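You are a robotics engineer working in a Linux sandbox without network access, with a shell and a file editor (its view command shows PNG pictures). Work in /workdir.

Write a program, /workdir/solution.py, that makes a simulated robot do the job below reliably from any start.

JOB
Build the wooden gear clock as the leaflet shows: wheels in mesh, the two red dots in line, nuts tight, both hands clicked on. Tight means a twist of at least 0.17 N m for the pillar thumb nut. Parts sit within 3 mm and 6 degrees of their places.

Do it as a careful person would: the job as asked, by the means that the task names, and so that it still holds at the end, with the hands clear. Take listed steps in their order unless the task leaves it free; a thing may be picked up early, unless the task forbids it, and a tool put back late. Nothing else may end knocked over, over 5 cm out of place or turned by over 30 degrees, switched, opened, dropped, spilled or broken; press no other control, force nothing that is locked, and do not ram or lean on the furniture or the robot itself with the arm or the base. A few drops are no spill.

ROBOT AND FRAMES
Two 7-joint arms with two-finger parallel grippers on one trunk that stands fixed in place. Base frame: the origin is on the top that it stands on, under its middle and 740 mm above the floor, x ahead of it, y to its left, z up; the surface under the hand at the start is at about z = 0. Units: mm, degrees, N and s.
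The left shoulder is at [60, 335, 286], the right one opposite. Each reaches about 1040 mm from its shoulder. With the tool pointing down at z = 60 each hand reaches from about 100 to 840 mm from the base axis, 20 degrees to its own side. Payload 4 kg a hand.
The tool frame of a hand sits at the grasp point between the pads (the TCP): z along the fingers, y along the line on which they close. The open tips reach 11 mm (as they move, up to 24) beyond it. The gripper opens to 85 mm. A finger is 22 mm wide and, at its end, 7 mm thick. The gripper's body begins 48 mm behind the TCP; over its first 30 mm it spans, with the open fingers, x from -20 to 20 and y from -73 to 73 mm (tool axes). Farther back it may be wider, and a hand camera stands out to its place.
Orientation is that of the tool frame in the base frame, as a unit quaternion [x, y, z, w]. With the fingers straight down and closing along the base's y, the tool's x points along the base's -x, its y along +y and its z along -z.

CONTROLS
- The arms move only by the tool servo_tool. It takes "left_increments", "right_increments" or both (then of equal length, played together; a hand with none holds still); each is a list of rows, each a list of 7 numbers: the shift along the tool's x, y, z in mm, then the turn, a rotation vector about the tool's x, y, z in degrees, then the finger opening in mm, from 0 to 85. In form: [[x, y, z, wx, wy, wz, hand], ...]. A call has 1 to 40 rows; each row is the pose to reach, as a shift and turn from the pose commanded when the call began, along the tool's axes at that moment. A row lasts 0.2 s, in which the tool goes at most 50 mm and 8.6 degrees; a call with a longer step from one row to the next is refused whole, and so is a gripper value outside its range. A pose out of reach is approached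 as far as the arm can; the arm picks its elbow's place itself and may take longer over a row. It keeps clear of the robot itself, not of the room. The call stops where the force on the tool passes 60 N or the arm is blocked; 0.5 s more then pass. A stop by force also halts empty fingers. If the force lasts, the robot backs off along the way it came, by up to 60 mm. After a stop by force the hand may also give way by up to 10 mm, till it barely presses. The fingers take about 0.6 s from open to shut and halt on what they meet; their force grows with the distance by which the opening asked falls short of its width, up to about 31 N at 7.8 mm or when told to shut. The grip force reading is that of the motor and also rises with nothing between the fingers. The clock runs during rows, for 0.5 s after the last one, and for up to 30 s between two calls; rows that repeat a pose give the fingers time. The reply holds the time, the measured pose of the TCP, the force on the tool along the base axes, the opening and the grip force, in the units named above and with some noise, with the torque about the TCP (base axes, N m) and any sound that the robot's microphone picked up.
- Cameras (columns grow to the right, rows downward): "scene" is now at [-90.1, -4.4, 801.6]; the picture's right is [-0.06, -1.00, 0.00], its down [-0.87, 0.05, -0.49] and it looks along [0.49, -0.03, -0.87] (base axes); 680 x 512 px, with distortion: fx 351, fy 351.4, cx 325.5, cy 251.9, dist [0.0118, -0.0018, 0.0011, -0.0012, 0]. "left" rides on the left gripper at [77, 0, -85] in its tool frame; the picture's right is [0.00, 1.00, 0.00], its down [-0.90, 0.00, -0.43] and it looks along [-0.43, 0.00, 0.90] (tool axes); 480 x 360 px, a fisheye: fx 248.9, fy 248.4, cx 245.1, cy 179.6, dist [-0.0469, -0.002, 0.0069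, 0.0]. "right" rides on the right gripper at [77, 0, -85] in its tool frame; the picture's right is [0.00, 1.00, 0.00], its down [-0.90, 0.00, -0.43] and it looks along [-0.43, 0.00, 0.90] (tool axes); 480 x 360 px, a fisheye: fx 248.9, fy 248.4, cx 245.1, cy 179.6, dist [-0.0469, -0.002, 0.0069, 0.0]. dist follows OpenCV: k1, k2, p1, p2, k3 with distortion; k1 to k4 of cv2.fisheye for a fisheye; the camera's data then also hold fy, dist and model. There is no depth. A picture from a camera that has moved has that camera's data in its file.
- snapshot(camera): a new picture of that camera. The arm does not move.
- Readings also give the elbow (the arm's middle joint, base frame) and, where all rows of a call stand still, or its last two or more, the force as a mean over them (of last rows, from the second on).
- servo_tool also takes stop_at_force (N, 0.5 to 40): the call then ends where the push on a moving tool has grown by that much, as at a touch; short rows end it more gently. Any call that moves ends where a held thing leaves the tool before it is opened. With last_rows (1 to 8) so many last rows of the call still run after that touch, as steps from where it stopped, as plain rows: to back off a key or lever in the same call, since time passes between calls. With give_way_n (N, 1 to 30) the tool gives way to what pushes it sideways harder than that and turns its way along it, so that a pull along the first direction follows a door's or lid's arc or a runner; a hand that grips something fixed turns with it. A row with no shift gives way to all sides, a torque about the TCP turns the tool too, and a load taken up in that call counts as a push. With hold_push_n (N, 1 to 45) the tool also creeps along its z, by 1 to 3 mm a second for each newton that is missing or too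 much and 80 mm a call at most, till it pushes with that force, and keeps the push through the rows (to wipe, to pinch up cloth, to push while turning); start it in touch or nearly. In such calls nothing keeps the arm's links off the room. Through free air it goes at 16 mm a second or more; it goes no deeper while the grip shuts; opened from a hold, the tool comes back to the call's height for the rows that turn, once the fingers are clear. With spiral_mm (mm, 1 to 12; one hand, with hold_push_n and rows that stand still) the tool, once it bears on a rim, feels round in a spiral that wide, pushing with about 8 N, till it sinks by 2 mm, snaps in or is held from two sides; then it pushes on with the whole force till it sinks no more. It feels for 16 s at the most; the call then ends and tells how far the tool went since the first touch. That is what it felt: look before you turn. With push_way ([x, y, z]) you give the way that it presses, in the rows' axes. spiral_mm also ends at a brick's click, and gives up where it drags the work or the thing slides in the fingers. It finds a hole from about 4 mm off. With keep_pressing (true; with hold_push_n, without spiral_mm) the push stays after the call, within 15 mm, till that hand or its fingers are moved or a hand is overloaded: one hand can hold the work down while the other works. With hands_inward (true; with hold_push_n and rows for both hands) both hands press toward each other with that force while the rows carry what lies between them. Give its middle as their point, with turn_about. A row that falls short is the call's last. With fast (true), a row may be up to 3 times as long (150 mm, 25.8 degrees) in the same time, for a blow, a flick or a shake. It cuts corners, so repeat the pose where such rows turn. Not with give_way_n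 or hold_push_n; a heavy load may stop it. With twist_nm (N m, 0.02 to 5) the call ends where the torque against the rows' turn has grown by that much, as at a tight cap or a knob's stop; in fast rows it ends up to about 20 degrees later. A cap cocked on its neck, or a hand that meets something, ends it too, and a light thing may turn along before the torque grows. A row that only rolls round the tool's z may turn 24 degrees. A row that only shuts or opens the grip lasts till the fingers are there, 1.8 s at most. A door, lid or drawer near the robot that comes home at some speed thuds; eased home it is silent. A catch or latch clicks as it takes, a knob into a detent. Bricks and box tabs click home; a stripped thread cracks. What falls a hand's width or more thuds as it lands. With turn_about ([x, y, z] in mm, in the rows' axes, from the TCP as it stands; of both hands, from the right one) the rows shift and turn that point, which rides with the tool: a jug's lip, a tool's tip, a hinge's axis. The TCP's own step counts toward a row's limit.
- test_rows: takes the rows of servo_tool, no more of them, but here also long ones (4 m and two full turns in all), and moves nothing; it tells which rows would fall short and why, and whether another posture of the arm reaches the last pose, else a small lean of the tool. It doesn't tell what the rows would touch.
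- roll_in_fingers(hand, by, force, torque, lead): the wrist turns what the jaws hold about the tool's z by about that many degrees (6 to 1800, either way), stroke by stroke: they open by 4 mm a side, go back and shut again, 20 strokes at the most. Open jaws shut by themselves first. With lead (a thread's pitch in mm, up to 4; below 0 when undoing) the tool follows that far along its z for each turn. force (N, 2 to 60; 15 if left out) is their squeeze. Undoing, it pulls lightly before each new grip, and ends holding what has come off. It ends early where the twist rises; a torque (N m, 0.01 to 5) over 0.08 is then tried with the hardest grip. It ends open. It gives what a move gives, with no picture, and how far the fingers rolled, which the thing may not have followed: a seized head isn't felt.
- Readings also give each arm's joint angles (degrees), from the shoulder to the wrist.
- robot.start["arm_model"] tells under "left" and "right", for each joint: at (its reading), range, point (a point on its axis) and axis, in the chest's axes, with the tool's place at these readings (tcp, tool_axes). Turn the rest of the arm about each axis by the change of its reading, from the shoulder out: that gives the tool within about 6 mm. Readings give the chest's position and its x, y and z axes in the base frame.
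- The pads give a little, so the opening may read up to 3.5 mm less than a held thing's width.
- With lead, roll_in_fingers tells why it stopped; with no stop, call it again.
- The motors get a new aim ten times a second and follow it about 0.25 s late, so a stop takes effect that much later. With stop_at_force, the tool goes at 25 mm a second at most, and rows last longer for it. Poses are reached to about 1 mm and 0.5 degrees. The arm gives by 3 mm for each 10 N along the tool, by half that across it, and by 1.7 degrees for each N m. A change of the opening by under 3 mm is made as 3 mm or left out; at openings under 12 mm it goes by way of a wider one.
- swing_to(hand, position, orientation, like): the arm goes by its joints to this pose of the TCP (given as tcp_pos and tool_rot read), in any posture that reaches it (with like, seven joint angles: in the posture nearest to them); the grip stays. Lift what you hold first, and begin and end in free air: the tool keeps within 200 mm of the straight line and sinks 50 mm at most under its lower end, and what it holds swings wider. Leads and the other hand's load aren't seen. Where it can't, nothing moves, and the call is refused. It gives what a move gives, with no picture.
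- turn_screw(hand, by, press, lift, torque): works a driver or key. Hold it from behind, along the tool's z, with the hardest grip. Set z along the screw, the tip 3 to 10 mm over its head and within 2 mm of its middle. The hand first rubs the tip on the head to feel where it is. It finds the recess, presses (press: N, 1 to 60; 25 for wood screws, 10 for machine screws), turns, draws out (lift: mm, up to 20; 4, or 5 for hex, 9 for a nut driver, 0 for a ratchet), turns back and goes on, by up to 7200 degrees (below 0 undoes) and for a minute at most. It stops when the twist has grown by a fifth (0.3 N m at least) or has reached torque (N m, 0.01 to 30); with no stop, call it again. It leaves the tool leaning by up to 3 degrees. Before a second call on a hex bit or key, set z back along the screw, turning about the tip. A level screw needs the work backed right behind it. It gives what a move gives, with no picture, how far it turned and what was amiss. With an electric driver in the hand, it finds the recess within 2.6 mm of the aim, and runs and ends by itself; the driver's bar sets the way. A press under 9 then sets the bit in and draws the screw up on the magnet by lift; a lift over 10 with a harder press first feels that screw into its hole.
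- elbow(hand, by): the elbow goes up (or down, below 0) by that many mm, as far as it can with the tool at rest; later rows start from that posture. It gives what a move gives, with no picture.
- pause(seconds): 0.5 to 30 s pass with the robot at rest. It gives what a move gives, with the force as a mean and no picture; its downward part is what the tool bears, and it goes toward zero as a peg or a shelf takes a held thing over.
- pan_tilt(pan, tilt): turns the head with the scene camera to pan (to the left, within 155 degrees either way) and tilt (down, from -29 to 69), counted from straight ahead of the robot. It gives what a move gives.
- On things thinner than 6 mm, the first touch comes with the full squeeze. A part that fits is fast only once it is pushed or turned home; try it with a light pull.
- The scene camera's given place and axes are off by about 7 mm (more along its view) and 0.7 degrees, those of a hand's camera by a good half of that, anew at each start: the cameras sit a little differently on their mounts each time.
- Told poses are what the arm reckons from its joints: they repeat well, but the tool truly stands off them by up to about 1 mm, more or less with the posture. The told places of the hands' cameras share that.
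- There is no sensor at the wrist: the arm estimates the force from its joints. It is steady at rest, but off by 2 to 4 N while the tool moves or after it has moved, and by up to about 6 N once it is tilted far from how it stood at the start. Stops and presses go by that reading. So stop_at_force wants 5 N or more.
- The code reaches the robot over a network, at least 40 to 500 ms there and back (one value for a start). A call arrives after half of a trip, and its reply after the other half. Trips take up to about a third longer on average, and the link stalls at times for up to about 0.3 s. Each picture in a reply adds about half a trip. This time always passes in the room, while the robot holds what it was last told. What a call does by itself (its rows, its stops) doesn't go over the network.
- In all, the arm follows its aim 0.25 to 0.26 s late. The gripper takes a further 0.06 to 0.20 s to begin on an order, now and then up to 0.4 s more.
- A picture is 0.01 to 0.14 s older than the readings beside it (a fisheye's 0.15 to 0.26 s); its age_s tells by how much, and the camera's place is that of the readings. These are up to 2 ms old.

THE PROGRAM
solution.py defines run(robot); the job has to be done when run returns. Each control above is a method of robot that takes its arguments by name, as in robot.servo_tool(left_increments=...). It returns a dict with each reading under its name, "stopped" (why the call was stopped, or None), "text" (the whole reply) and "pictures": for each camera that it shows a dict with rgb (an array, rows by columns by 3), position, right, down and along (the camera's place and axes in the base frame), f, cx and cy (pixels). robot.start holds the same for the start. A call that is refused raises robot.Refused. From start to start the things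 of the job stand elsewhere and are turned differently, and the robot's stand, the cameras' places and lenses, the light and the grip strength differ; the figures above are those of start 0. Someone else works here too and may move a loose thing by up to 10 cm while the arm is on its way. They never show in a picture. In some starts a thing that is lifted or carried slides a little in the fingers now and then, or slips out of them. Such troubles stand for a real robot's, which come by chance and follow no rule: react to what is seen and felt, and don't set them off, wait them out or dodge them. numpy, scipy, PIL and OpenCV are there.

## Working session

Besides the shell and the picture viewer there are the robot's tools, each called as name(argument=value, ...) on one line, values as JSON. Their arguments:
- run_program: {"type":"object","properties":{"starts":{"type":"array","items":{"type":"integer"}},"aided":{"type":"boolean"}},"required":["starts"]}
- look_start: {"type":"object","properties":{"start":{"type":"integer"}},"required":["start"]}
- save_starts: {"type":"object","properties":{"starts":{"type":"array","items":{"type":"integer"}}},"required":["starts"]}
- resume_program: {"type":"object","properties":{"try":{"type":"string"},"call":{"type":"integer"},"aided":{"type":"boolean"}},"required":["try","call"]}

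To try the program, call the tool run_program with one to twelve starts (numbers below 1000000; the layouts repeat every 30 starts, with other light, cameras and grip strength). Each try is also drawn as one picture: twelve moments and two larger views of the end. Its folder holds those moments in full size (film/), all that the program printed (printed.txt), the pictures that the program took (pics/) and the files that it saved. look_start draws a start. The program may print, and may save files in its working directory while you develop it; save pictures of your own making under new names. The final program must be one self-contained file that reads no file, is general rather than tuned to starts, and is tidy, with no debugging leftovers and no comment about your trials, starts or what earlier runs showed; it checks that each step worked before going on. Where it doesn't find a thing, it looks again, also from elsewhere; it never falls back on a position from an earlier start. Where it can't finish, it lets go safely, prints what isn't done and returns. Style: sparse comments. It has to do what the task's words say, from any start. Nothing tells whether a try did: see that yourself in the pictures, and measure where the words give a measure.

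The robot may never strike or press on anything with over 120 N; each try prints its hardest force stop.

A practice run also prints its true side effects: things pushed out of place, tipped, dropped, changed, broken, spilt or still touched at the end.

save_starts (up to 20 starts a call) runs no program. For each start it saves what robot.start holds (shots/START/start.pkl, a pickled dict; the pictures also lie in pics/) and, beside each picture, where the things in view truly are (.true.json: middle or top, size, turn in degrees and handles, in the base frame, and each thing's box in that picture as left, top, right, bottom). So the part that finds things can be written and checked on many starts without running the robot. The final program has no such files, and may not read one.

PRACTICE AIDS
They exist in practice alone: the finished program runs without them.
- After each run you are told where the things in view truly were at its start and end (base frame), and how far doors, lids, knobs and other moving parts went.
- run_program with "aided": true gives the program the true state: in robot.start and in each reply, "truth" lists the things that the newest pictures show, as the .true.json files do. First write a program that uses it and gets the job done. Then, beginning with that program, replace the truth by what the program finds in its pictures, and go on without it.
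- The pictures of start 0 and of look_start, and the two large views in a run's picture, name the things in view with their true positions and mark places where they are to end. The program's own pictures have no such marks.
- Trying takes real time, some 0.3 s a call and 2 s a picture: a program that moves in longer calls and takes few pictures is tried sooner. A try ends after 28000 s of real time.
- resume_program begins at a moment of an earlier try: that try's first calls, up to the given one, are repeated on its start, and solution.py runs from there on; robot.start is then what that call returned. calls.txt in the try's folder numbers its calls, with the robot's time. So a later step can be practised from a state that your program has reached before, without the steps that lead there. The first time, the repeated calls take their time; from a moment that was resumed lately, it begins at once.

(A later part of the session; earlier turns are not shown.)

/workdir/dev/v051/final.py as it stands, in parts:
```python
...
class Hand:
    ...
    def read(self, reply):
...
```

```bash
cd /workdir; cmp solution.py dev/v051/final.py && echo same; wc solution.py; python3 -c "import ast;ast.parse(open('solution.py').read());print('ok')"; ls dev; ls
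```

```text
same
 1974 11992 98903 solution.py
ok
ba.py
bak
base.py
cs.py
dbg.py
e1.py
e10.py
e11.py
e12.py
e13.py
e14.py
e15.py
e16.py
e17.py
e18.py
e19.py
e2.py
e20.py
e21.py
e3.py
e4.py
e5.py
e6.py
e7.py
e8.py
e9.py
ed.py
fmids.txt
fr.py
geo.py
grips.py
he0_left.npy
he0_right.npy
head.py
lint.py
lying.pkl
mk.py
motion.py
ms.pkl
off.py
old1
pp.py
rs.py
shapes.py
sheet.py
shown.py
sm.py
t1.py
t10.py
t11.py
t12.py
t13.py
t14.py
t15.py
t16.py
t17.py
t18.py
t19.py
t2.py
t20.py
t21.py
t22.py
t23.py
t24.py
t25.py
t26.py
t27.py
t28.py
t29.py
t3.py
t30.py
t31.py
t32.py
t33.py
t34.py
t35.py
t36.py
t37.py
t38.py
t39.py
t4.py
t40.py
t41.py
t42.py
t43.py
t44.py
t45.py
t46.py
t47.py
t48.py
t49.py
t5.py
t50.py
t51.py
t52.py
t53.py
t54.py
t6.py
t60.py
t61.py
t62.py
t63.py
t64.py
t7.py
t8.py
t9.py
task.py
task_v1.py
tl.py
v030
v031
v040
v041
v042
v045
v049
v051
vision.py
x1.py
x2.py
x3.py
x4.py
dev
layouts.txt
pics
runs
shots
solution.py
start0
v
```

run_program(starts=[234,235,236,237,238,239])

```text
start 234: the program ran to its end; ended at 1820 s after 1035 calls; force stops 0; side effects: none; picture: runs/051_start234/film.png
truly, at the start (base frame, mm): walnut back plate middle [333.0, -10.0, 35.0], turned -90.0 degrees; brass arbor pin middle [364.0, 208.0, 30.0], turned 56.0 degrees; cannon pinion middle [408.0, 186.0, 44.0], turned -87.0 degrees; minute wheel middle [290.0, 290.0, 30.0], turned -87.0 degrees; hour wheel middle [412.0, 297.0, 38.0], turned -87.0 degrees; chapter ring middle [403.0, -275.0, 23.0], turned -90.0 degrees; ring pillar middle [248.0, -175.0, 27.0], turned -90.0 degrees; ring pillar middle [248.0, -255.0, 27.0], turned -90.0 degrees; ring pillar middle [248.0, -335.0, 27.0], turned -90.0 degrees; pillar thumb nut middle [248.0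, -215.0, 21.0], turned -90.0 degrees; pillar thumb nut middle [248.0, -295.0, 21.0], turned -90.0 degrees; pillar thumb nut middle [266.0, -451.0, 6.0], turned 100.0 degrees; short black pointer middle [388.0, -249.0, 23.0], turned -90.0 degrees; long black pointer middle [404.0, -301.0, 23.0], turned -90.0 degrees; gear clock leaflet middle [626.0, -23.0, 133.0], turned -92.0 degrees; chapter ring board middle [363.0, -275.0, 12.0], turned -90.0 degrees
truly, at the end (base frame, mm): walnut back plate middle [334.0, -8.0, 35.0], turned -93.0 degrees; brass arbor pin middle [294.0, 37.0, 41.0], turned 54.0 degrees; cannon pinion middle [334.0, -7.0, 59.0], turned -100.0 degrees; minute wheel middle [294.0, 37.0, 43.0], turned -87.0 degrees; hour wheel middle [334.0, -8.0, 60.0], turned -85.0 degrees; chapter ring middle [334.0, -7.0, 58.0], turned -93.0 degrees; ring pillar middle [362.0, 81.0, 43.0], turned -77.0 degrees; ring pillar middle [396.0, -76.0, 43.0], turned -92.0 degrees; ring pillar middle [244.0, -27.0, 43.0], turned -80.0 degrees; pillar thumb nut middle [244.0, -27.0, 66.0], turned -16.0 degrees; pillar thumb nut middle [396.0, -76.0, 66.0], turned -107.0 degrees; pillar thumb nut middle [362.0, 80.0, 66.0], turned 95.0 degrees; short black pointer middle [345.0, 6.0, 74.0], turned -38.0 degrees; long black pointer middle [347.0, -38.0, 82.0], turned -157.0 degrees; green cloth middle [232.0, 629.0, 17.0], its own corners [[191.0, 744.0, 1.0], [220.0, 652.0, 1.0], [348.0, 533.0, 1.0], [168.0, 592.0, 1.0]], 25% lying open; chapter ring board middle [358.0, -274.0, 12.0], turned -89.0 degrees
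The clock is built.

start 235: the program ran to its end; ended at 1211 s after 658 calls; force stops 0; side effects: none; picture: runs/051_start235/film.png
truly, at the start (base frame, mm): walnut back plate middle [216.0, -90.0, 35.0], turned 92.0 degrees; brass arbor pin middle [227.0, 146.0, 30.0], turned -23.0 degrees; cannon pinion middle [342.0, 106.0, 44.0], turned -95.0 degrees; minute wheel middle [241.0, 226.0, 30.0], turned -95.0 degrees; hour wheel middle [363.0, 215.0, 38.0], turned -95.0 degrees; chapter ring middle [353.0, -375.0, 23.0], turned -90.0 degrees; ring pillar middle [198.0, -275.0, 27.0], turned -90.0 degrees; ring pillar middle [198.0, -355.0, 27.0], turned -90.0 degrees; ring pillar middle [198.0, -435.0, 27.0], turned -90.0 degrees; pillar thumb nut middle [198.0, -315.0, 21.0], turned -90.0 degrees; pillar thumb nut middle [198.0, -395.0, 21.0], turned -90.0 degrees; pillar thumb nut middle [146.0, -440.0, 6.0], turned -36.0 degrees; short black pointer middle [338.0, -349.0, 23.0], turned -90.0 degrees; long black pointer middle [354.0, -401.0, 23.0], turned -90.0 degrees; gear clock leaflet middle [572.0, -140.0, 133.0], turned -91.0 degrees; chapter ring board middle [313.0, -375.0, 12.0], turned -90.0 degrees
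truly, at the end (base frame, mm): walnut back plate middle [217.0, -108.0, 35.0], turned 72.0 degrees; brass arbor pin middle [245.0, -161.0, 41.0], turned -44.0 degrees; cannon pinion middle [217.0, -108.0, 59.0], turned -107.0 degrees; minute wheel middle [245.0, -161.0, 43.0], turned -117.0 degrees; hour wheel middle [218.0, -108.0, 60.0], turned -118.0 degrees; chapter ring middle [217.0, -108.0, 58.0], turned 72.0 degrees; ring pillar middle [176.0, -26.0, 43.0], turned -111.0 degrees; ring pillar middle [310.0, -113.0, 43.0], turned -109.0 degrees; ring pillar middle [166.0, -185.0, 43.0], turned -45.0 degrees; pillar thumb nut middle [167.0, -186.0, 66.0], turned -119.0 degrees; pillar thumb nut middle [175.0, -26.0, 66.0], turned -110.0 degrees; pillar thumb nut middle [125.0, -104.0, 66.0], turned -13.0 degrees; short black pointer middle [338.0, -349.0, 23.0], turned -90.0 degrees; long black pointer middle [354.0, -401.0, 23.0], turned -90.0 degrees; chapter ring board middle [313.0, -375.0, 12.0], turned -90.0 degrees; green cloth middle [182.0, 529.0, 17.0], its own corners [[141.0, 644.0, 1.0], [170.0, 552.0, 1.0], [298.0, 433.0, 1.0], [117.0, 492.0, 1.0]], 25% lying open
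Stopped. it found no way there; nothing moved.
Not fitted: thumb nut, short hand, long hand.

start 236: the program ran to its end; ended at 1809 s after 823 calls; force stops 0; side effects: none; picture: runs/051_start236/film.png
truly, at the start (base frame, mm): walnut back plate middle [320.0, -1.0, 35.0], turned -93.0 degrees; brass arbor pin middle [313.0, 200.0, 30.0], turned 179.0 degrees; cannon pinion middle [393.0, 185.0, 44.0], turned -88.0 degrees; minute wheel middle [278.0, 292.0, 30.0], turned -88.0 degrees; hour wheel middle [400.0, 296.0, 38.0], turned -88.0 degrees; chapter ring middle [389.0, -277.0, 23.0], turned -89.0 degrees; ring pillar middle [232.0, -179.0, 27.0], turned -89.0 degrees; ring pillar middle [233.0, -259.0, 27.0], turned -89.0 degrees; ring pillar middle [235.0, -339.0, 27.0], turned -89.0 degrees; pillar thumb nut middle [233.0, -219.0, 21.0], turned -89.0 degrees; pillar thumb nut middle [234.0, -299.0, 21.0], turned -89.0 degrees; pillar thumb nut middle [245.0, -450.0, 6.0], turned -138.0 degrees; short black pointer middle [373.0, -251.0, 23.0], turned -89.0 degrees; long black pointer middle [390.0, -303.0, 23.0], turned -89.0 degrees; gear clock leaflet middle [618.0, 111.0, 133.0], turned -88.0 degrees; chapter ring board middle [349.0, -277.0, 12.0], turned -89.0 degrees
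truly, at the end (base frame, mm): walnut back plate middle [321.0, 0.0, 35.0], turned -96.0 degrees; brass arbor pin middle [284.0, 47.0, 41.0], turned 177.0 degrees; cannon pinion middle [321.0, 1.0, 59.0], turned -99.0 degrees; minute wheel middle [284.0, 47.0, 43.0], turned -92.0 degrees; hour wheel middle [322.0, 1.0, 60.0], turned -88.0 degrees; chapter ring middle [322.0, 1.0, 58.0], turned -96.0 degrees; ring pillar middle [230.0, -14.0, 43.0], turned -92.0 degrees; ring pillar middle [379.0, -72.0, 43.0], turned -92.0 degrees; pillar thumb nut middle [379.0, -72.0, 66.0], turned -97.0 degrees; pillar thumb nut middle [229.0, -13.0, 66.0], turned -98.0 degrees; pillar thumb nut middle [355.0, 86.0, 66.0], turned -145.0 degrees; short black pointer middle [334.0, 13.0, 74.0], turned -44.0 degrees; long black pointer middle [334.0, -30.0, 82.0], turned -157.0 degrees; green cloth middle [232.0, 629.0, 17.0], its own corners [[191.0, 744.0, 1.0], [220.0, 652.0, 1.0], [348.0, 533.0, 1.0], [167.0, 592.0, 1.0]], 25% lying open; chapter ring board middle [349.0, -277.0, 12.0], turned -89.0 degrees; wheel rack middle [341.0, 249.0, 13.0], turned -88.0 degrees
The clock is built.

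start 237: the program ran to its end; ended at 1928 s after 856 calls; force stops 0; side effects: none; picture: runs/051_start237/film.png
truly, at the start (base frame, mm): walnut back plate middle [333.0, -60.0, 35.0], turned -90.0 degrees; brass arbor pin middle [277.0, 137.0, 30.0], turned 98.0 degrees; cannon pinion middle [406.0, 125.0, 44.0], turned -87.0 degrees; minute wheel middle [289.0, 230.0, 30.0], turned -87.0 degrees; hour wheel middle [410.0, 236.0, 38.0], turned -87.0 degrees; chapter ring middle [403.0, -325.0, 23.0], turned -90.0 degrees; ring pillar middle [248.0, -225.0, 27.0], turned -90.0 degrees; ring pillar middle [233.0, -301.0, 24.0], turned 171.0 degrees; ring pillar middle [248.0, -385.0, 27.0], turned -90.0 degrees; pillar thumb nut middle [248.0, -265.0, 21.0], turned -90.0 degrees; pillar thumb nut middle [248.0, -345.0, 21.0], turned -90.0 degrees; pillar thumb nut middle [242.0, -500.0, 6.0], turned -4.0 degrees; short black pointer middle [388.0, -299.0, 23.0], turned -90.0 degrees; long black pointer middle [404.0, -351.0, 23.0], turned -90.0 degrees; chapter ring board middle [363.0, -325.0, 12.0], turned -90.0 degrees; gear clock leaflet middle [628.0, -111.0, 133.0], turned -89.0 degrees
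truly, at the end (base frame, mm): walnut back plate middle [315.0, -60.0, 35.0], turned -111.0 degrees; brass arbor pin middle [291.0, -5.0, 41.0], turned 81.0 degrees; cannon pinion middle [315.0, -60.0, 59.0], turned -108.0 degrees; minute wheel middle [291.0, -5.0, 43.0], turned -107.0 degrees; hour wheel middle [315.0, -60.0, 60.0], turned -102.0 degrees; chapter ring middle [316.0, -60.0, 58.0], turned -111.0 degrees; ring pillar middle [370.0, 15.0, 43.0], turned -103.0 degrees; ring pillar middle [223.0, -49.0, 43.0], turned 149.0 degrees; ring pillar middle [352.0, -144.0, 43.0], turned -111.0 degrees; pillar thumb nut middle [370.0, 15.0, 66.0], turned -94.0 degrees; pillar thumb nut middle [352.0, -145.0, 66.0], turned -125.0 degrees; pillar thumb nut middle [223.0, -50.0, 66.0], turned 21.0 degrees; short black pointer middle [330.0, -50.0, 74.0], turned -57.0 degrees; long black pointer middle [322.0, -92.0, 82.0], turned -169.0 degrees; green cloth middle [232.0, 579.0, 17.0], its own corners [[191.0, 694.0, 1.0], [220.0, 602.0, 1.0], [348.0, 483.0, 1.0], [168.0, 542.0, 1.0]], 25% lying open; chapter ring board middle [363.0, -325.0, 12.0], turned -90.0 degrees
The clock is built.

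start 238: the program ran to its end; ended at 1812 s after 826 calls; force stops 0; side effects: none; picture: runs/051_start238/film.png
truly, at the start (base frame, mm): walnut back plate middle [329.0, -97.0, 35.0], turned -90.0 degrees; brass arbor pin middle [336.0, 106.0, 30.0], turned 93.0 degrees; cannon pinion middle [399.0, 92.0, 44.0], turned -93.0 degrees; minute wheel middle [292.0, 208.0, 30.0], turned -93.0 degrees; hour wheel middle [414.0, 202.0, 38.0], turned -93.0 degrees; chapter ring middle [403.0, -375.0, 23.0], turned -90.0 degrees; ring pillar middle [248.0, -275.0, 27.0], turned -90.0 degrees; ring pillar middle [248.0, -355.0, 27.0], turned -90.0 degrees; ring pillar middle [248.0, -435.0, 27.0], turned -90.0 degrees; pillar thumb nut middle [248.0, -315.0, 21.0], turned -90.0 degrees; pillar thumb nut middle [248.0, -395.0, 21.0], turned -90.0 degrees; pillar thumb nut middle [333.0, -516.0, 6.0], turned -23.0 degrees; short black pointer middle [388.0, -349.0, 23.0], turned -90.0 degrees; long black pointer middle [404.0, -401.0, 23.0], turned -90.0 degrees; chapter ring board middle [363.0, -375.0, 12.0], turned -90.0 degrees; gear clock leaflet middle [630.0, -91.0, 133.0], turned -88.0 degrees
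truly, at the end (base frame, mm): walnut back plate middle [328.0, -94.0, 35.0], turned -94.0 degrees; brass arbor pin middle [289.0, -49.0, 41.0], turned 90.0 degrees; cannon pinion middle [328.0, -94.0, 59.0], turned -97.0 degrees; minute wheel middle [288.0, -49.0, 43.0], turned -101.0 degrees; hour wheel middle [328.0, -94.0, 60.0], turned -94.0 degrees; chapter ring middle [328.0, -95.0, 58.0], turned -94.0 degrees; ring pillar middle [237.0, -111.0, 43.0], turned -94.0 degrees; ring pillar middle [388.0, -165.0, 43.0], turned -103.0 degrees; pillar thumb nut middle [358.0, -7.0, 66.0], turned -55.0 degrees; pillar thumb nut middle [388.0, -164.0, 66.0], turned -101.0 degrees; pillar thumb nut middle [237.0, -112.0, 66.0], turned -41.0 degrees; short black pointer middle [339.0, -81.0, 74.0], turned -41.0 degrees; long black pointer middle [342.0, -124.0, 82.0], turned -154.0 degrees; green cloth middle [232.0, 529.0, 17.0], its own corners [[191.0, 644.0, 1.0], [220.0, 552.0, 1.0], [348.0, 433.0, 1.0], [167.0, 492.0, 1.0]], 25% lying open; chapter ring board middle [363.0, -375.0, 12.0], turned -90.0 degrees
The clock is built.

start 239: the program ran to its end; ended at 1635 s after 849 calls; force stops 0; side effects: none; picture: runs/051_start239/film.png
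truly, at the start (base frame, mm): walnut back plate middle [308.0, -6.0, 35.0], turned -80.0 degrees; brass arbor pin middle [310.0, 180.0, 30.0], turned -118.0 degrees; cannon pinion middle [395.0, 188.0, 44.0], turned -93.0 degrees; minute wheel middle [289.0, 304.0, 30.0], turned -93.0 degrees; hour wheel middle [411.0, 298.0, 38.0], turned -93.0 degrees; chapter ring middle [400.0, -284.0, 23.0], turned -92.0 degrees; ring pillar middle [248.0, -180.0, 27.0], turned -92.0 degrees; ring pillar middle [246.0, -259.0, 27.0], turned -92.0 degrees; ring pillar middle [243.0, -339.0, 27.0], turned -92.0 degrees; pillar thumb nut middle [247.0, -220.0, 21.0], turned -92.0 degrees; pillar thumb nut middle [244.0, -299.0, 21.0], turned -92.0 degrees; pillar thumb nut middle [221.0, -386.0, 18.0], turned 33.0 degrees; short black pointer middle [386.0, -257.0, 23.0], turned -92.0 degrees; long black pointer middle [401.0, -310.0, 23.0], turned -92.0 degrees; chapter ring board middle [360.0, -283.0, 12.0], turned -92.0 degrees; gear clock leaflet middle [621.0, 11.0, 133.0], turned -90.0 degrees
truly, at the end (base frame, mm): walnut back plate middle [311.0, 1.0, 35.0], turned -92.0 degrees; brass arbor pin middle [270.0, 44.0, 41.0], turned -129.0 degrees; cannon pinion middle [311.0, 1.0, 59.0], turned -104.0 degrees; minute wheel middle [269.0, 44.0, 43.0], turned -107.0 degrees; hour wheel middle [311.0, 1.0, 60.0], turned -99.0 degrees; chapter ring middle [312.0, 1.0, 58.0], turned -92.0 degrees; ring pillar middle [221.0, -21.0, 43.0], turned -102.0 degrees; ring pillar middle [338.0, 89.0, 43.0], turned -103.0 degrees; ring pillar middle [375.0, -66.0, 43.0], turned -102.0 degrees; pillar thumb nut middle [375.0, -67.0, 66.0], turned -104.0 degrees; pillar thumb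 nut middle [337.0, 89.0, 66.0], turned -71.0 degrees; pillar thumb nut middle [221.0, -21.0, 66.0], turned 70.0 degrees; short black pointer middle [321.0, 14.0, 74.0], turned -37.0 degrees; long black pointer middle [327.0, -28.0, 82.0], turned -151.0 degrees; green cloth middle [232.0, 629.0, 17.0], its own corners [[191.0, 744.0, 1.0], [220.0, 652.0, 1.0], [348.0, 533.0, 1.0], [167.0, 592.0, 1.0]], 25% lying open; chapter ring board middle [360.0, -282.0, 12.0], turned -92.0 degrees
The clock is built.
```

```bash
cd /workdir/runs/051_start235; ls; tail -n 40 printed.txt; tail -n 70 calls.txt | cut -c1-220
```

```text
calls.txt
film
film.png
pics
printed.txt
solution.py
Stopped. it found no way there; nothing moved.
Not fitted: thumb nut, short hand, long hand.
588 1125.3 s snapshot
589 1127.2 s servo_tool
590 1128.3 s pause
591 1128.4 s snapshot
592 1130.2 s servo_tool
593 1131.3 s pause
594 1131.4 s snapshot
595 1133.2 s servo_tool
596 1134.2 s pause
597 1134.3 s snapshot
598 1136.2 s servo_tool
599 1137.3 s pause
600 1137.4 s snapshot
601 1139.2 s servo_tool
602 1140.3 s pause
603 1140.3 s snapshot
604 1142.1 s servo_tool
605 1143.2 s pause
606 1143.3 s snapshot
607 1145.0 s servo_tool
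608 1146.1 s pause
609 1146.2 s snapshot
610 1147.9 s servo_tool
611 1149.0 s pause
612 1149.0 s snapshot
613 1150.6 s servo_tool
614 1151.8 s servo_tool
615 1153.2 s servo_tool
616 1153.3 s test_rows
617 1153.4 s test_rows
618 1153.5 s test_rows
619 1154.9 s servo_tool
620 1156.0 s pause
621 1156.1 s snapshot
622 1157.1 s test_rows
623 1162.5 s servo_tool
624 1162.6 s test_rows
625 1165.0 s servo_tool
626 1166.1 s pause
627 1166.2 s snapshot
628 1166.3 s test_rows
629 1167.7 s servo_tool
630 1168.8 s pause
631 1168.9 s snapshot
632 1169.5 s test_rows
633 1169.6 s test_rows
634 1173.6 s servo_tool
635 1174.7 s pause
636 1174.8 s snapshot
637 1176.0 s servo_tool
638 1177.1 s pause
639 1177.2 s snapshot
640 1179.9 s servo_tool
641 1180.9 s servo_tool
642 1182.0 s pause
643 1182.1 s snapshot
644 1183.8 s servo_tool
645 1186.5 s servo_tool
646 1186.7 s test_rows
647 1186.8 s test_rows
648 1190.8 s servo_tool
649 1191.9 s pause
650 1191.9 s snapshot
651 1193.7 s servo_tool
652 1194.9 s servo_tool
653 1198.3 s servo_tool
654 1199.3 s servo_tool
655 1200.7 s servo_tool
656 1202.8 s servo_tool
657 1211.3 s swing_to
```

View /workdir/runs/051_start235/film.png

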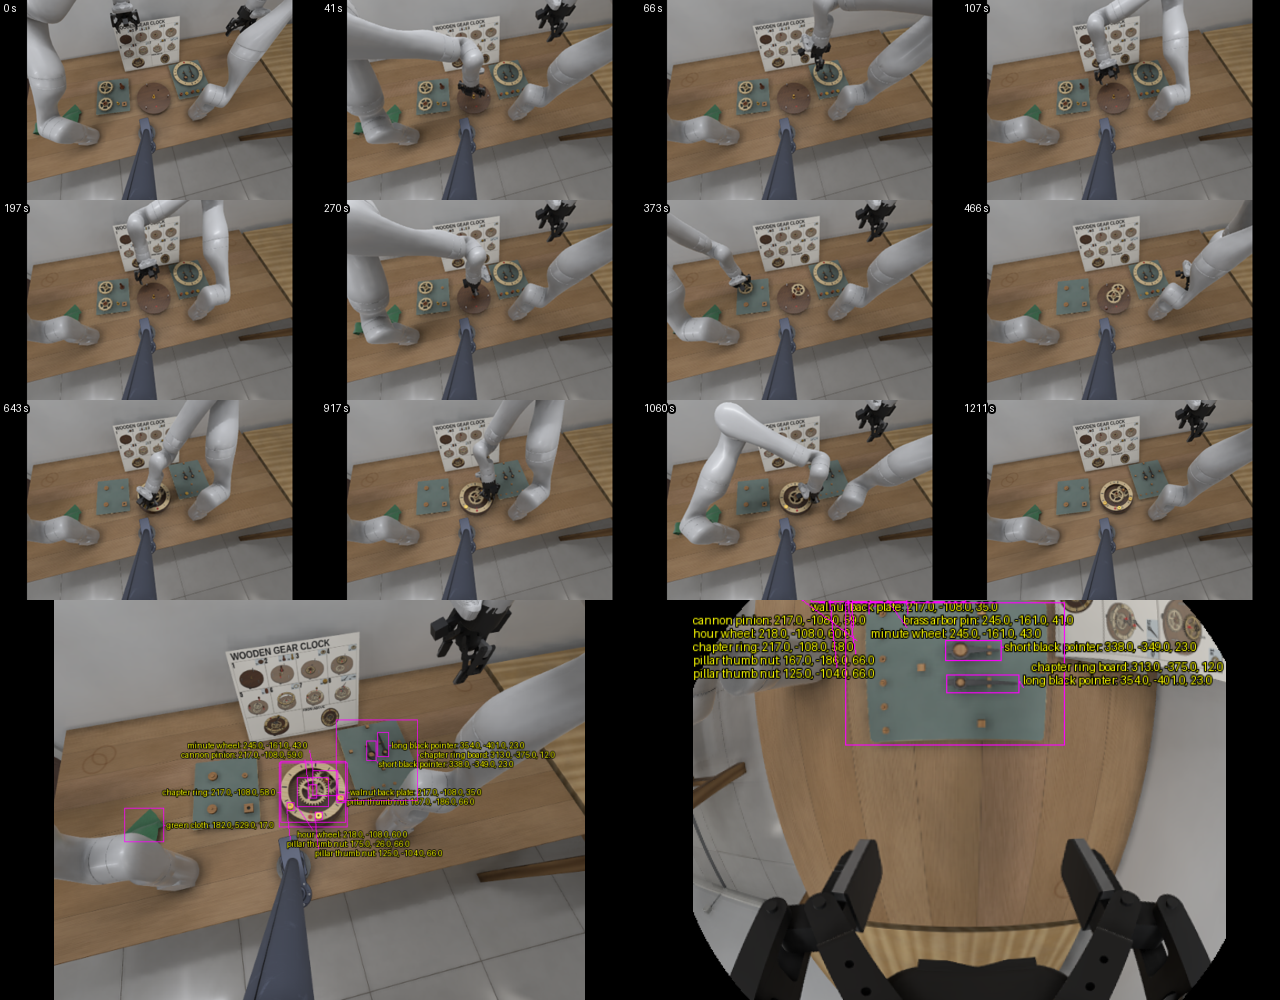

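```bash
cd /workdir/dev; wc -l *.py | grep -E "head|shapes|vision|motion|grips|task"; cat motion.py
```

```text
   160 grips.py
    65 head.py
   260 motion.py
   241 shapes.py
   865 task.py
   525 task_v1.py
   422 vision.py
# ---------------------------------------------------------------- arms

CAMERA_PLACE = np.array([77., 0., -85.])
UPPER_ARM, FOREARM, WRIST_BACK = 421., 314., 310.
REACH = (258., 705.)
SAFE_HEIGHT = 122.
FORWARD_LIMIT = 500.


def tool_axes(yaw, pitch=0., roll=0.):
    """Fingers down with the camera behind the heading `yaw`; pitch swings the tips toward it, roll to its left."""
    return turn([0, 0, yaw]) @ turn([roll, 0, 0]) @ turn([0, 180 - pitch, 0])


def pitch_of(axes):
    return math.degrees(math.atan2(-axes[2, 0], -axes[2, 2]))


def slope(direction):
    return math.degrees(math.asin(np.clip(direction[2], -1, 1)))


def tip_reach(gap):
    """How far the finger tips stand beyond the TCP at this opening."""
    return math.sqrt(57.15 ** 2 - (gap / 2 - 6) ** 2) - 33.15


def steps(start, end, length):
    """The rows of a straight move between two (position, axes) poses, at most `length` mm each."""
    shift, twist = end[0] - start[0], turn_vector(end[1] @ start[1].T)
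    n = min(40, max(1, math.ceil(np.linalg.norm(shift) / length), math.ceil(np.linalg.norm(twist) / 8)))
    return [(start[0] + t * shift, turn(t * twist) @ start[1]) for t in np.arange(1, n + 1) / n]


class Hand:
    def __init__(self, robot, side):
        self.robot, self.side = robot, side
        self.sign = 1 if side == 'left' else -1
        start = robot.start
        self.shoulder = np.array(start['chest position']) + start['arm_model'][side]['point'][1]
        self.mount = np.zeros(6)
        self.parked = False
        self.held, self.held_gap = None, 0.
        self.sounds = []
        self.read(start)
        self.aim = self.pos, self.axes
        self.opening = min(85., self.gap)

    def read(self, reply):
        self.pos = np.array(reply[self.side + '_tcp_pos'], float)
        self.axes = Rotation.from_quat(reply[self.side + '_tool_rot']).as_matrix()
        self.force = np.array(reply[self.side + '_ft_force'], float)
        self.gap = reply[self.side + '_finger_gap']
        self.joints = reply[self.side + '_joint angles']
        self.stopped = reply['stopped']
        self.sounds += [line for line in reply['text'].splitlines() if line.startswith('heard')]

    @property
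    def load(self):
        return self.held.carried(self.pos, self.axes)

    @property
    def clicked(self):
        return any('snap' in sound or 'click' in sound for sound in self.sounds)

    def wrist(self, pos, axes):
        return pos - WRIST_BACK * axes[:, 2] - self.shoulder

    @property
    def yaw(self):
        """The tool's heading, counted on through the range of the last joint."""
        pos, axes = self.aim
        rolled = self.joints[6] + self.joints[4] * math.cos(math.radians(self.joints[5]))
        rough = bearing(self.wrist(pos, axes)) + self.sign * (180 - rolled)
        return rough + wrap(bearing(axes[:, 1]) - 90 - rough)

    def reaches(self, pos, yaw, pitch, roll=0.):
        axes = tool_axes(yaw, pitch, roll)
        wrist = self.wrist(pos, axes)
        span, way = np.linalg.norm(wrist), bearing(wrist)
        if not (REACH[0] < span < REACH[1] and 20 < self.sign * (yaw - way) < 340 and math.hypot(*wrist[:2]) > 200):
            return False
        droop = math.acos((FOREARM ** 2 + span ** 2 - UPPER_ARM ** 2) / (2 * FOREARM * span)) - math.asin(wrist[2] / span)
        if (heading(way) * math.cos(droop) - UP * math.sin(droop)) @ axes[:, 2] < math.cos(math.radians(110)):
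            return False
        return apart(pos + axes @ CAMERA_PLACE, self.shoulder) > 92 and apart(pos, self.shoulder) > 70

    def rows(self, poses):
        start, axes = self.aim
        return [[*map(float, axes.T @ (p - start)), *map(float, turn_vector(axes.T @ r)), float(self.opening)]
                for p, r in poses]

    def play(self, poses, gap=None, **options):
        """Runs through (position, axes) poses and keeps track of where the arm is now aimed."""
        self.opening = self.opening if gap is None else gap
        start = self.aim[0]
        try:
            self.read(self.robot.servo_tool(**{self.side + '_increments': self.rows(poses)}, **options))
        except self.robot.Refused as refusal:
            raise OutOfReach(str(refusal)) from None
        pos, axes = poses[-1]
        if self.stopped:
            way = unit(pos - start)
            pos = start + way * (way @ (self.pos - start))
        shift, twist = self.pos - pos, turn_vector(self.axes @ axes.T)
        lost = np.linalg.norm(shift) > 1.8 or np.linalg.norm(twist) > 1.1 or 'hold_push_n' in options
        share = 1. if lost else .2
        self.aim = pos + share * shift, turn(share * twist) @ axes
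        if self.held and (self.gap < self.held_gap - 4 or 'left the tool' in (self.stopped or '')):
            self.held = None
            raise Dropped('it slipped out of the fingers')

    def line(self, pos, axes=None, step=30., **options):
        """A short straight move, `step` mm a row."""
        self.play(steps(self.aim, (pos, self.aim[1] if axes is None else axes), step), **options)

    def shift(self, by, **options):
        self.line(self.aim[0] + by, **options)

    def stir(self, pose, radius, pivot, twist):
        """Presses down lightly while circling round the pose and rocking about the upright line through `pivot`."""
        centre, poses = at_height(pose.pos, self.aim[0][2]), []
        for k in range(1, 19):
            spin = turn(UP * twist * math.sin(math.radians(40 * k)))
            poses.append((pivot + spin @ (centre - pivot) + heading(30. * k) * radius * (k < 17), spin @ pose.axes))
        self.play(poses, hold_push_n=7, push_way=(-UP @ self.aim[1]).tolist())

    def set_gap(self, gap):
        self.held = None
        self.play([self.aim], gap=gap)

    def take_over(self, reply):
        self.read(reply)
        self.aim = self.pos, self.axes

    def look(self):
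        self.read(self.robot.pause(seconds=.5))
        return Picture(self.robot.snapshot(camera=self.side)['pictures'][self.side], self)

    def route(self, pos, yaw, pitch, via, roll=0.):
        """Poses up to the height `via`, across with the wrist kept off the shoulder, and down."""
        start, axes = self.aim
        angles0, angles1 = np.array([self.yaw, pitch_of(axes), slope(axes[:, 1])]), np.array([yaw, pitch, roll], float)
        first, last = at_height(start, max(start[2], via)), at_height(pos, max(pos[2], via))
        wrist0, wrist1 = self.wrist(first, axes), self.wrist(last, tool_axes(*angles1))
        nearest = min(REACH[0] + 10, np.linalg.norm(wrist0), np.linalg.norm(wrist1))
        narrowest = min(220, math.hypot(*wrist0[:2]), math.hypot(*wrist1[:2]))
        turn0, turn1 = angles0[0] - bearing(wrist0), yaw - bearing(wrist1)
        shares = np.linspace(0, 1, 81)[1:]
        dense = [(start + t * (first - start), angles0) for t in shares[3::4]]
        for t in shares:
            wrist, angles = wrist0 + t * (wrist1 - wrist0), angles0 + t * (angles1 - angles0)
            wrist[2] = self.wrist(first + t * (last - first), tool_axes(*angles))[2]
            least = max(narrowest, math.sqrt(max(0., nearest ** 2 - wrist[2] ** 2)))
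            wrist[:2] *= max(1., least / math.hypot(*wrist[:2]))
            angles[0] = bearing(wrist) + turn0 + t * (turn1 - turn0)
            dense.append((self.shoulder + wrist + WRIST_BACK * tool_axes(*angles)[:, 2], angles))
        dense += [(last + t * (pos - last), angles1) for t in shares[3::4]]
        poses = [self.aim]
        dense = [(place, tool_axes(*angles)) for place, angles in dense]
        for i, (here, ahead) in enumerate(zip(dense, dense[1:])):
            place, axes = poses[-1]
            far = np.linalg.norm(ahead[0] - place) > 42 or np.linalg.norm(turn_vector(ahead[1] @ axes.T)) > 7.9
            if far or i in (19, 99) and np.linalg.norm(here[0] - place) > 5:
                poses.append(here)
        return [row for pair in zip(poses, poses[1:] + dense[-1:]) for row in steps(*pair, 45)]

    def rehearse(self, poses):
        poses = poses[::-math.ceil(len(poses) / 40)][::-1]
        try:
            return 'fall short' not in self.robot.test_rows(**{self.side + '_increments': self.rows(poses)})['text']
        except self.robot.Refused:
            return False

    def can_travel(self, *goal):
        """Whether the route is within reach, once the arm is unwound or has stepped aside where it needs to."""
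        wound = max(abs(self.joints[0]), abs(self.joints[2]))
        if wound < 150 and self.rehearse(self.route(*goal)):
            return True
        if wound >= 100:
            self.park()
        elif not self.step_aside():
            return False
        return self.rehearse(self.route(*goal))

    def step_aside(self):
        """Moves away from the foot of the other arm, which bars the way up; False if there is no need or no way."""
        pos, axes = self.aim
        foot, low = self.shoulder * [1, -1, 1], at_height(pos, max(pos[2], 95))
        for swing in (0, 40, -40, 80, -80) if apart(pos, foot) < 145 else ():
            aside = low + 55 * heading(bearing(pos - foot) + swing)
            poses = steps(self.aim, (low, axes), 20) + steps((low, axes), (aside, axes), 20)
            if self.rehearse(poses + steps(poses[-1], (aside + 60 * UP, axes), 30)):
                log('   aside', self.side, pos, swing)  #DBG
                self.play(poses)
                return True
        return False

    def travel(self, pos, yaw, pitch, via, roll=0., gap=None):
        """A move through free air."""
        self.parked = False
        for attempt in range(4):
            poses = self.route(pos, yaw, pitch, via, roll)
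            calls = math.ceil(len(poses) / 20) if abs(yaw - self.yaw) > 165 else math.ceil(len(poses) / 40)
            for part in np.array_split(np.arange(len(poses)), calls):
                self.play([poses[i] for i in part], gap=gap)
                if self.stopped or np.linalg.norm(self.pos - poses[part[-1]][0]) > 8:
                    break
            if np.linalg.norm(self.pos - pos) < 3 and np.linalg.norm(turn_vector(self.axes.T @ poses[-1][1])) < 1.5:
                return
            if self.stopped and 'force' in self.stopped:
                break
        raise OutOfReach(f'the {self.side} arm did not get to {pos.round()}')

    def turned_for(self, pos, yaw):
        """The same heading, counted so that it lies in the range of the last joint."""
        middle = bearing(pos - self.shoulder) + self.sign * 180
        return middle + wrap(yaw - middle)

    def park(self):
        """Out of the way, high up on its own side and with the elbow up."""
        if self.parked:
            return
        pos, yaw, gap = np.array([330., self.sign * 470, 360]), self.sign * 90, None if self.held else 85
        if abs(self.joints[0]) < 90 and abs(self.joints[2]) < 50 and self.can_travel(pos, yaw, 0, 200):
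            self.travel(pos, yaw, 0, 200, gap=gap)
        else:
            log('   swing', self.side, self.joints, self.pos)  #DBG
            self.step_aside()
            self.shift(UP * max(1., pos[2] - self.pos[2]), gap=gap)
            self.take_over(self.robot.swing_to(hand=self.side, position=pos.tolist(),
                                               orientation=Rotation.from_matrix(tool_axes(yaw)).as_quat().tolist(),
                                               like=[self.sign * 25, 5, 0, 95, 0, 80, 115]))
        self.parked = True

    def view(self, point, distance, slant=15., yaw=None, lean=0.):
        """A picture of `point` from about this distance, `slant` degrees off the tool's axis."""
        ray, options = np.array([-math.sin(math.radians(slant)), 0, math.cos(math.radians(slant))]), []
        wanted = self.yaw if yaw is None else yaw
        for pitch in (0, -10, 10, -20, 20, -30, 30, -40):
            for way in wanted + np.arange(-180, 180, 15):
                axes = tool_axes(way, pitch)
                back = max(distance, (SAFE_HEIGHT + 30 * bool(self.held) - point[2] + (axes @ CAMERA_PLACE)[2]) / -(axes @ ray)[2])
                pos = point - axes @ (CAMERA_PLACE + back * ray)
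                way = self.turned_for(pos, way)
                if back < 450 and self.reaches(pos, way, pitch) and pos[0] < FORWARD_LIMIT:
                    options.append((abs(way - wanted) + 5 * abs(pitch - lean), pos, way, pitch))
        for _, pos, way, pitch in sorted(options, key=lambda option: option[0])[:25]:
            if self.can_travel(pos, way, pitch, SAFE_HEIGHT):
                self.travel(pos, way, pitch, SAFE_HEIGHT + 30 * bool(self.held), gap=None if self.held else 85)
                return self.look()
        raise OutOfReach(f'the {self.side} arm cannot look at {point.round()}')

    def views_round(self, point, distance):
        """Slanting pictures of the point from up to three sides."""
        pictures = []
        for swing in (60, 180, 300):
            with suppress(OutOfReach):
                pictures.append(self.view(point, distance, 30, bearing(point - self.shoulder) + self.sign * swing))
        return pictures
```

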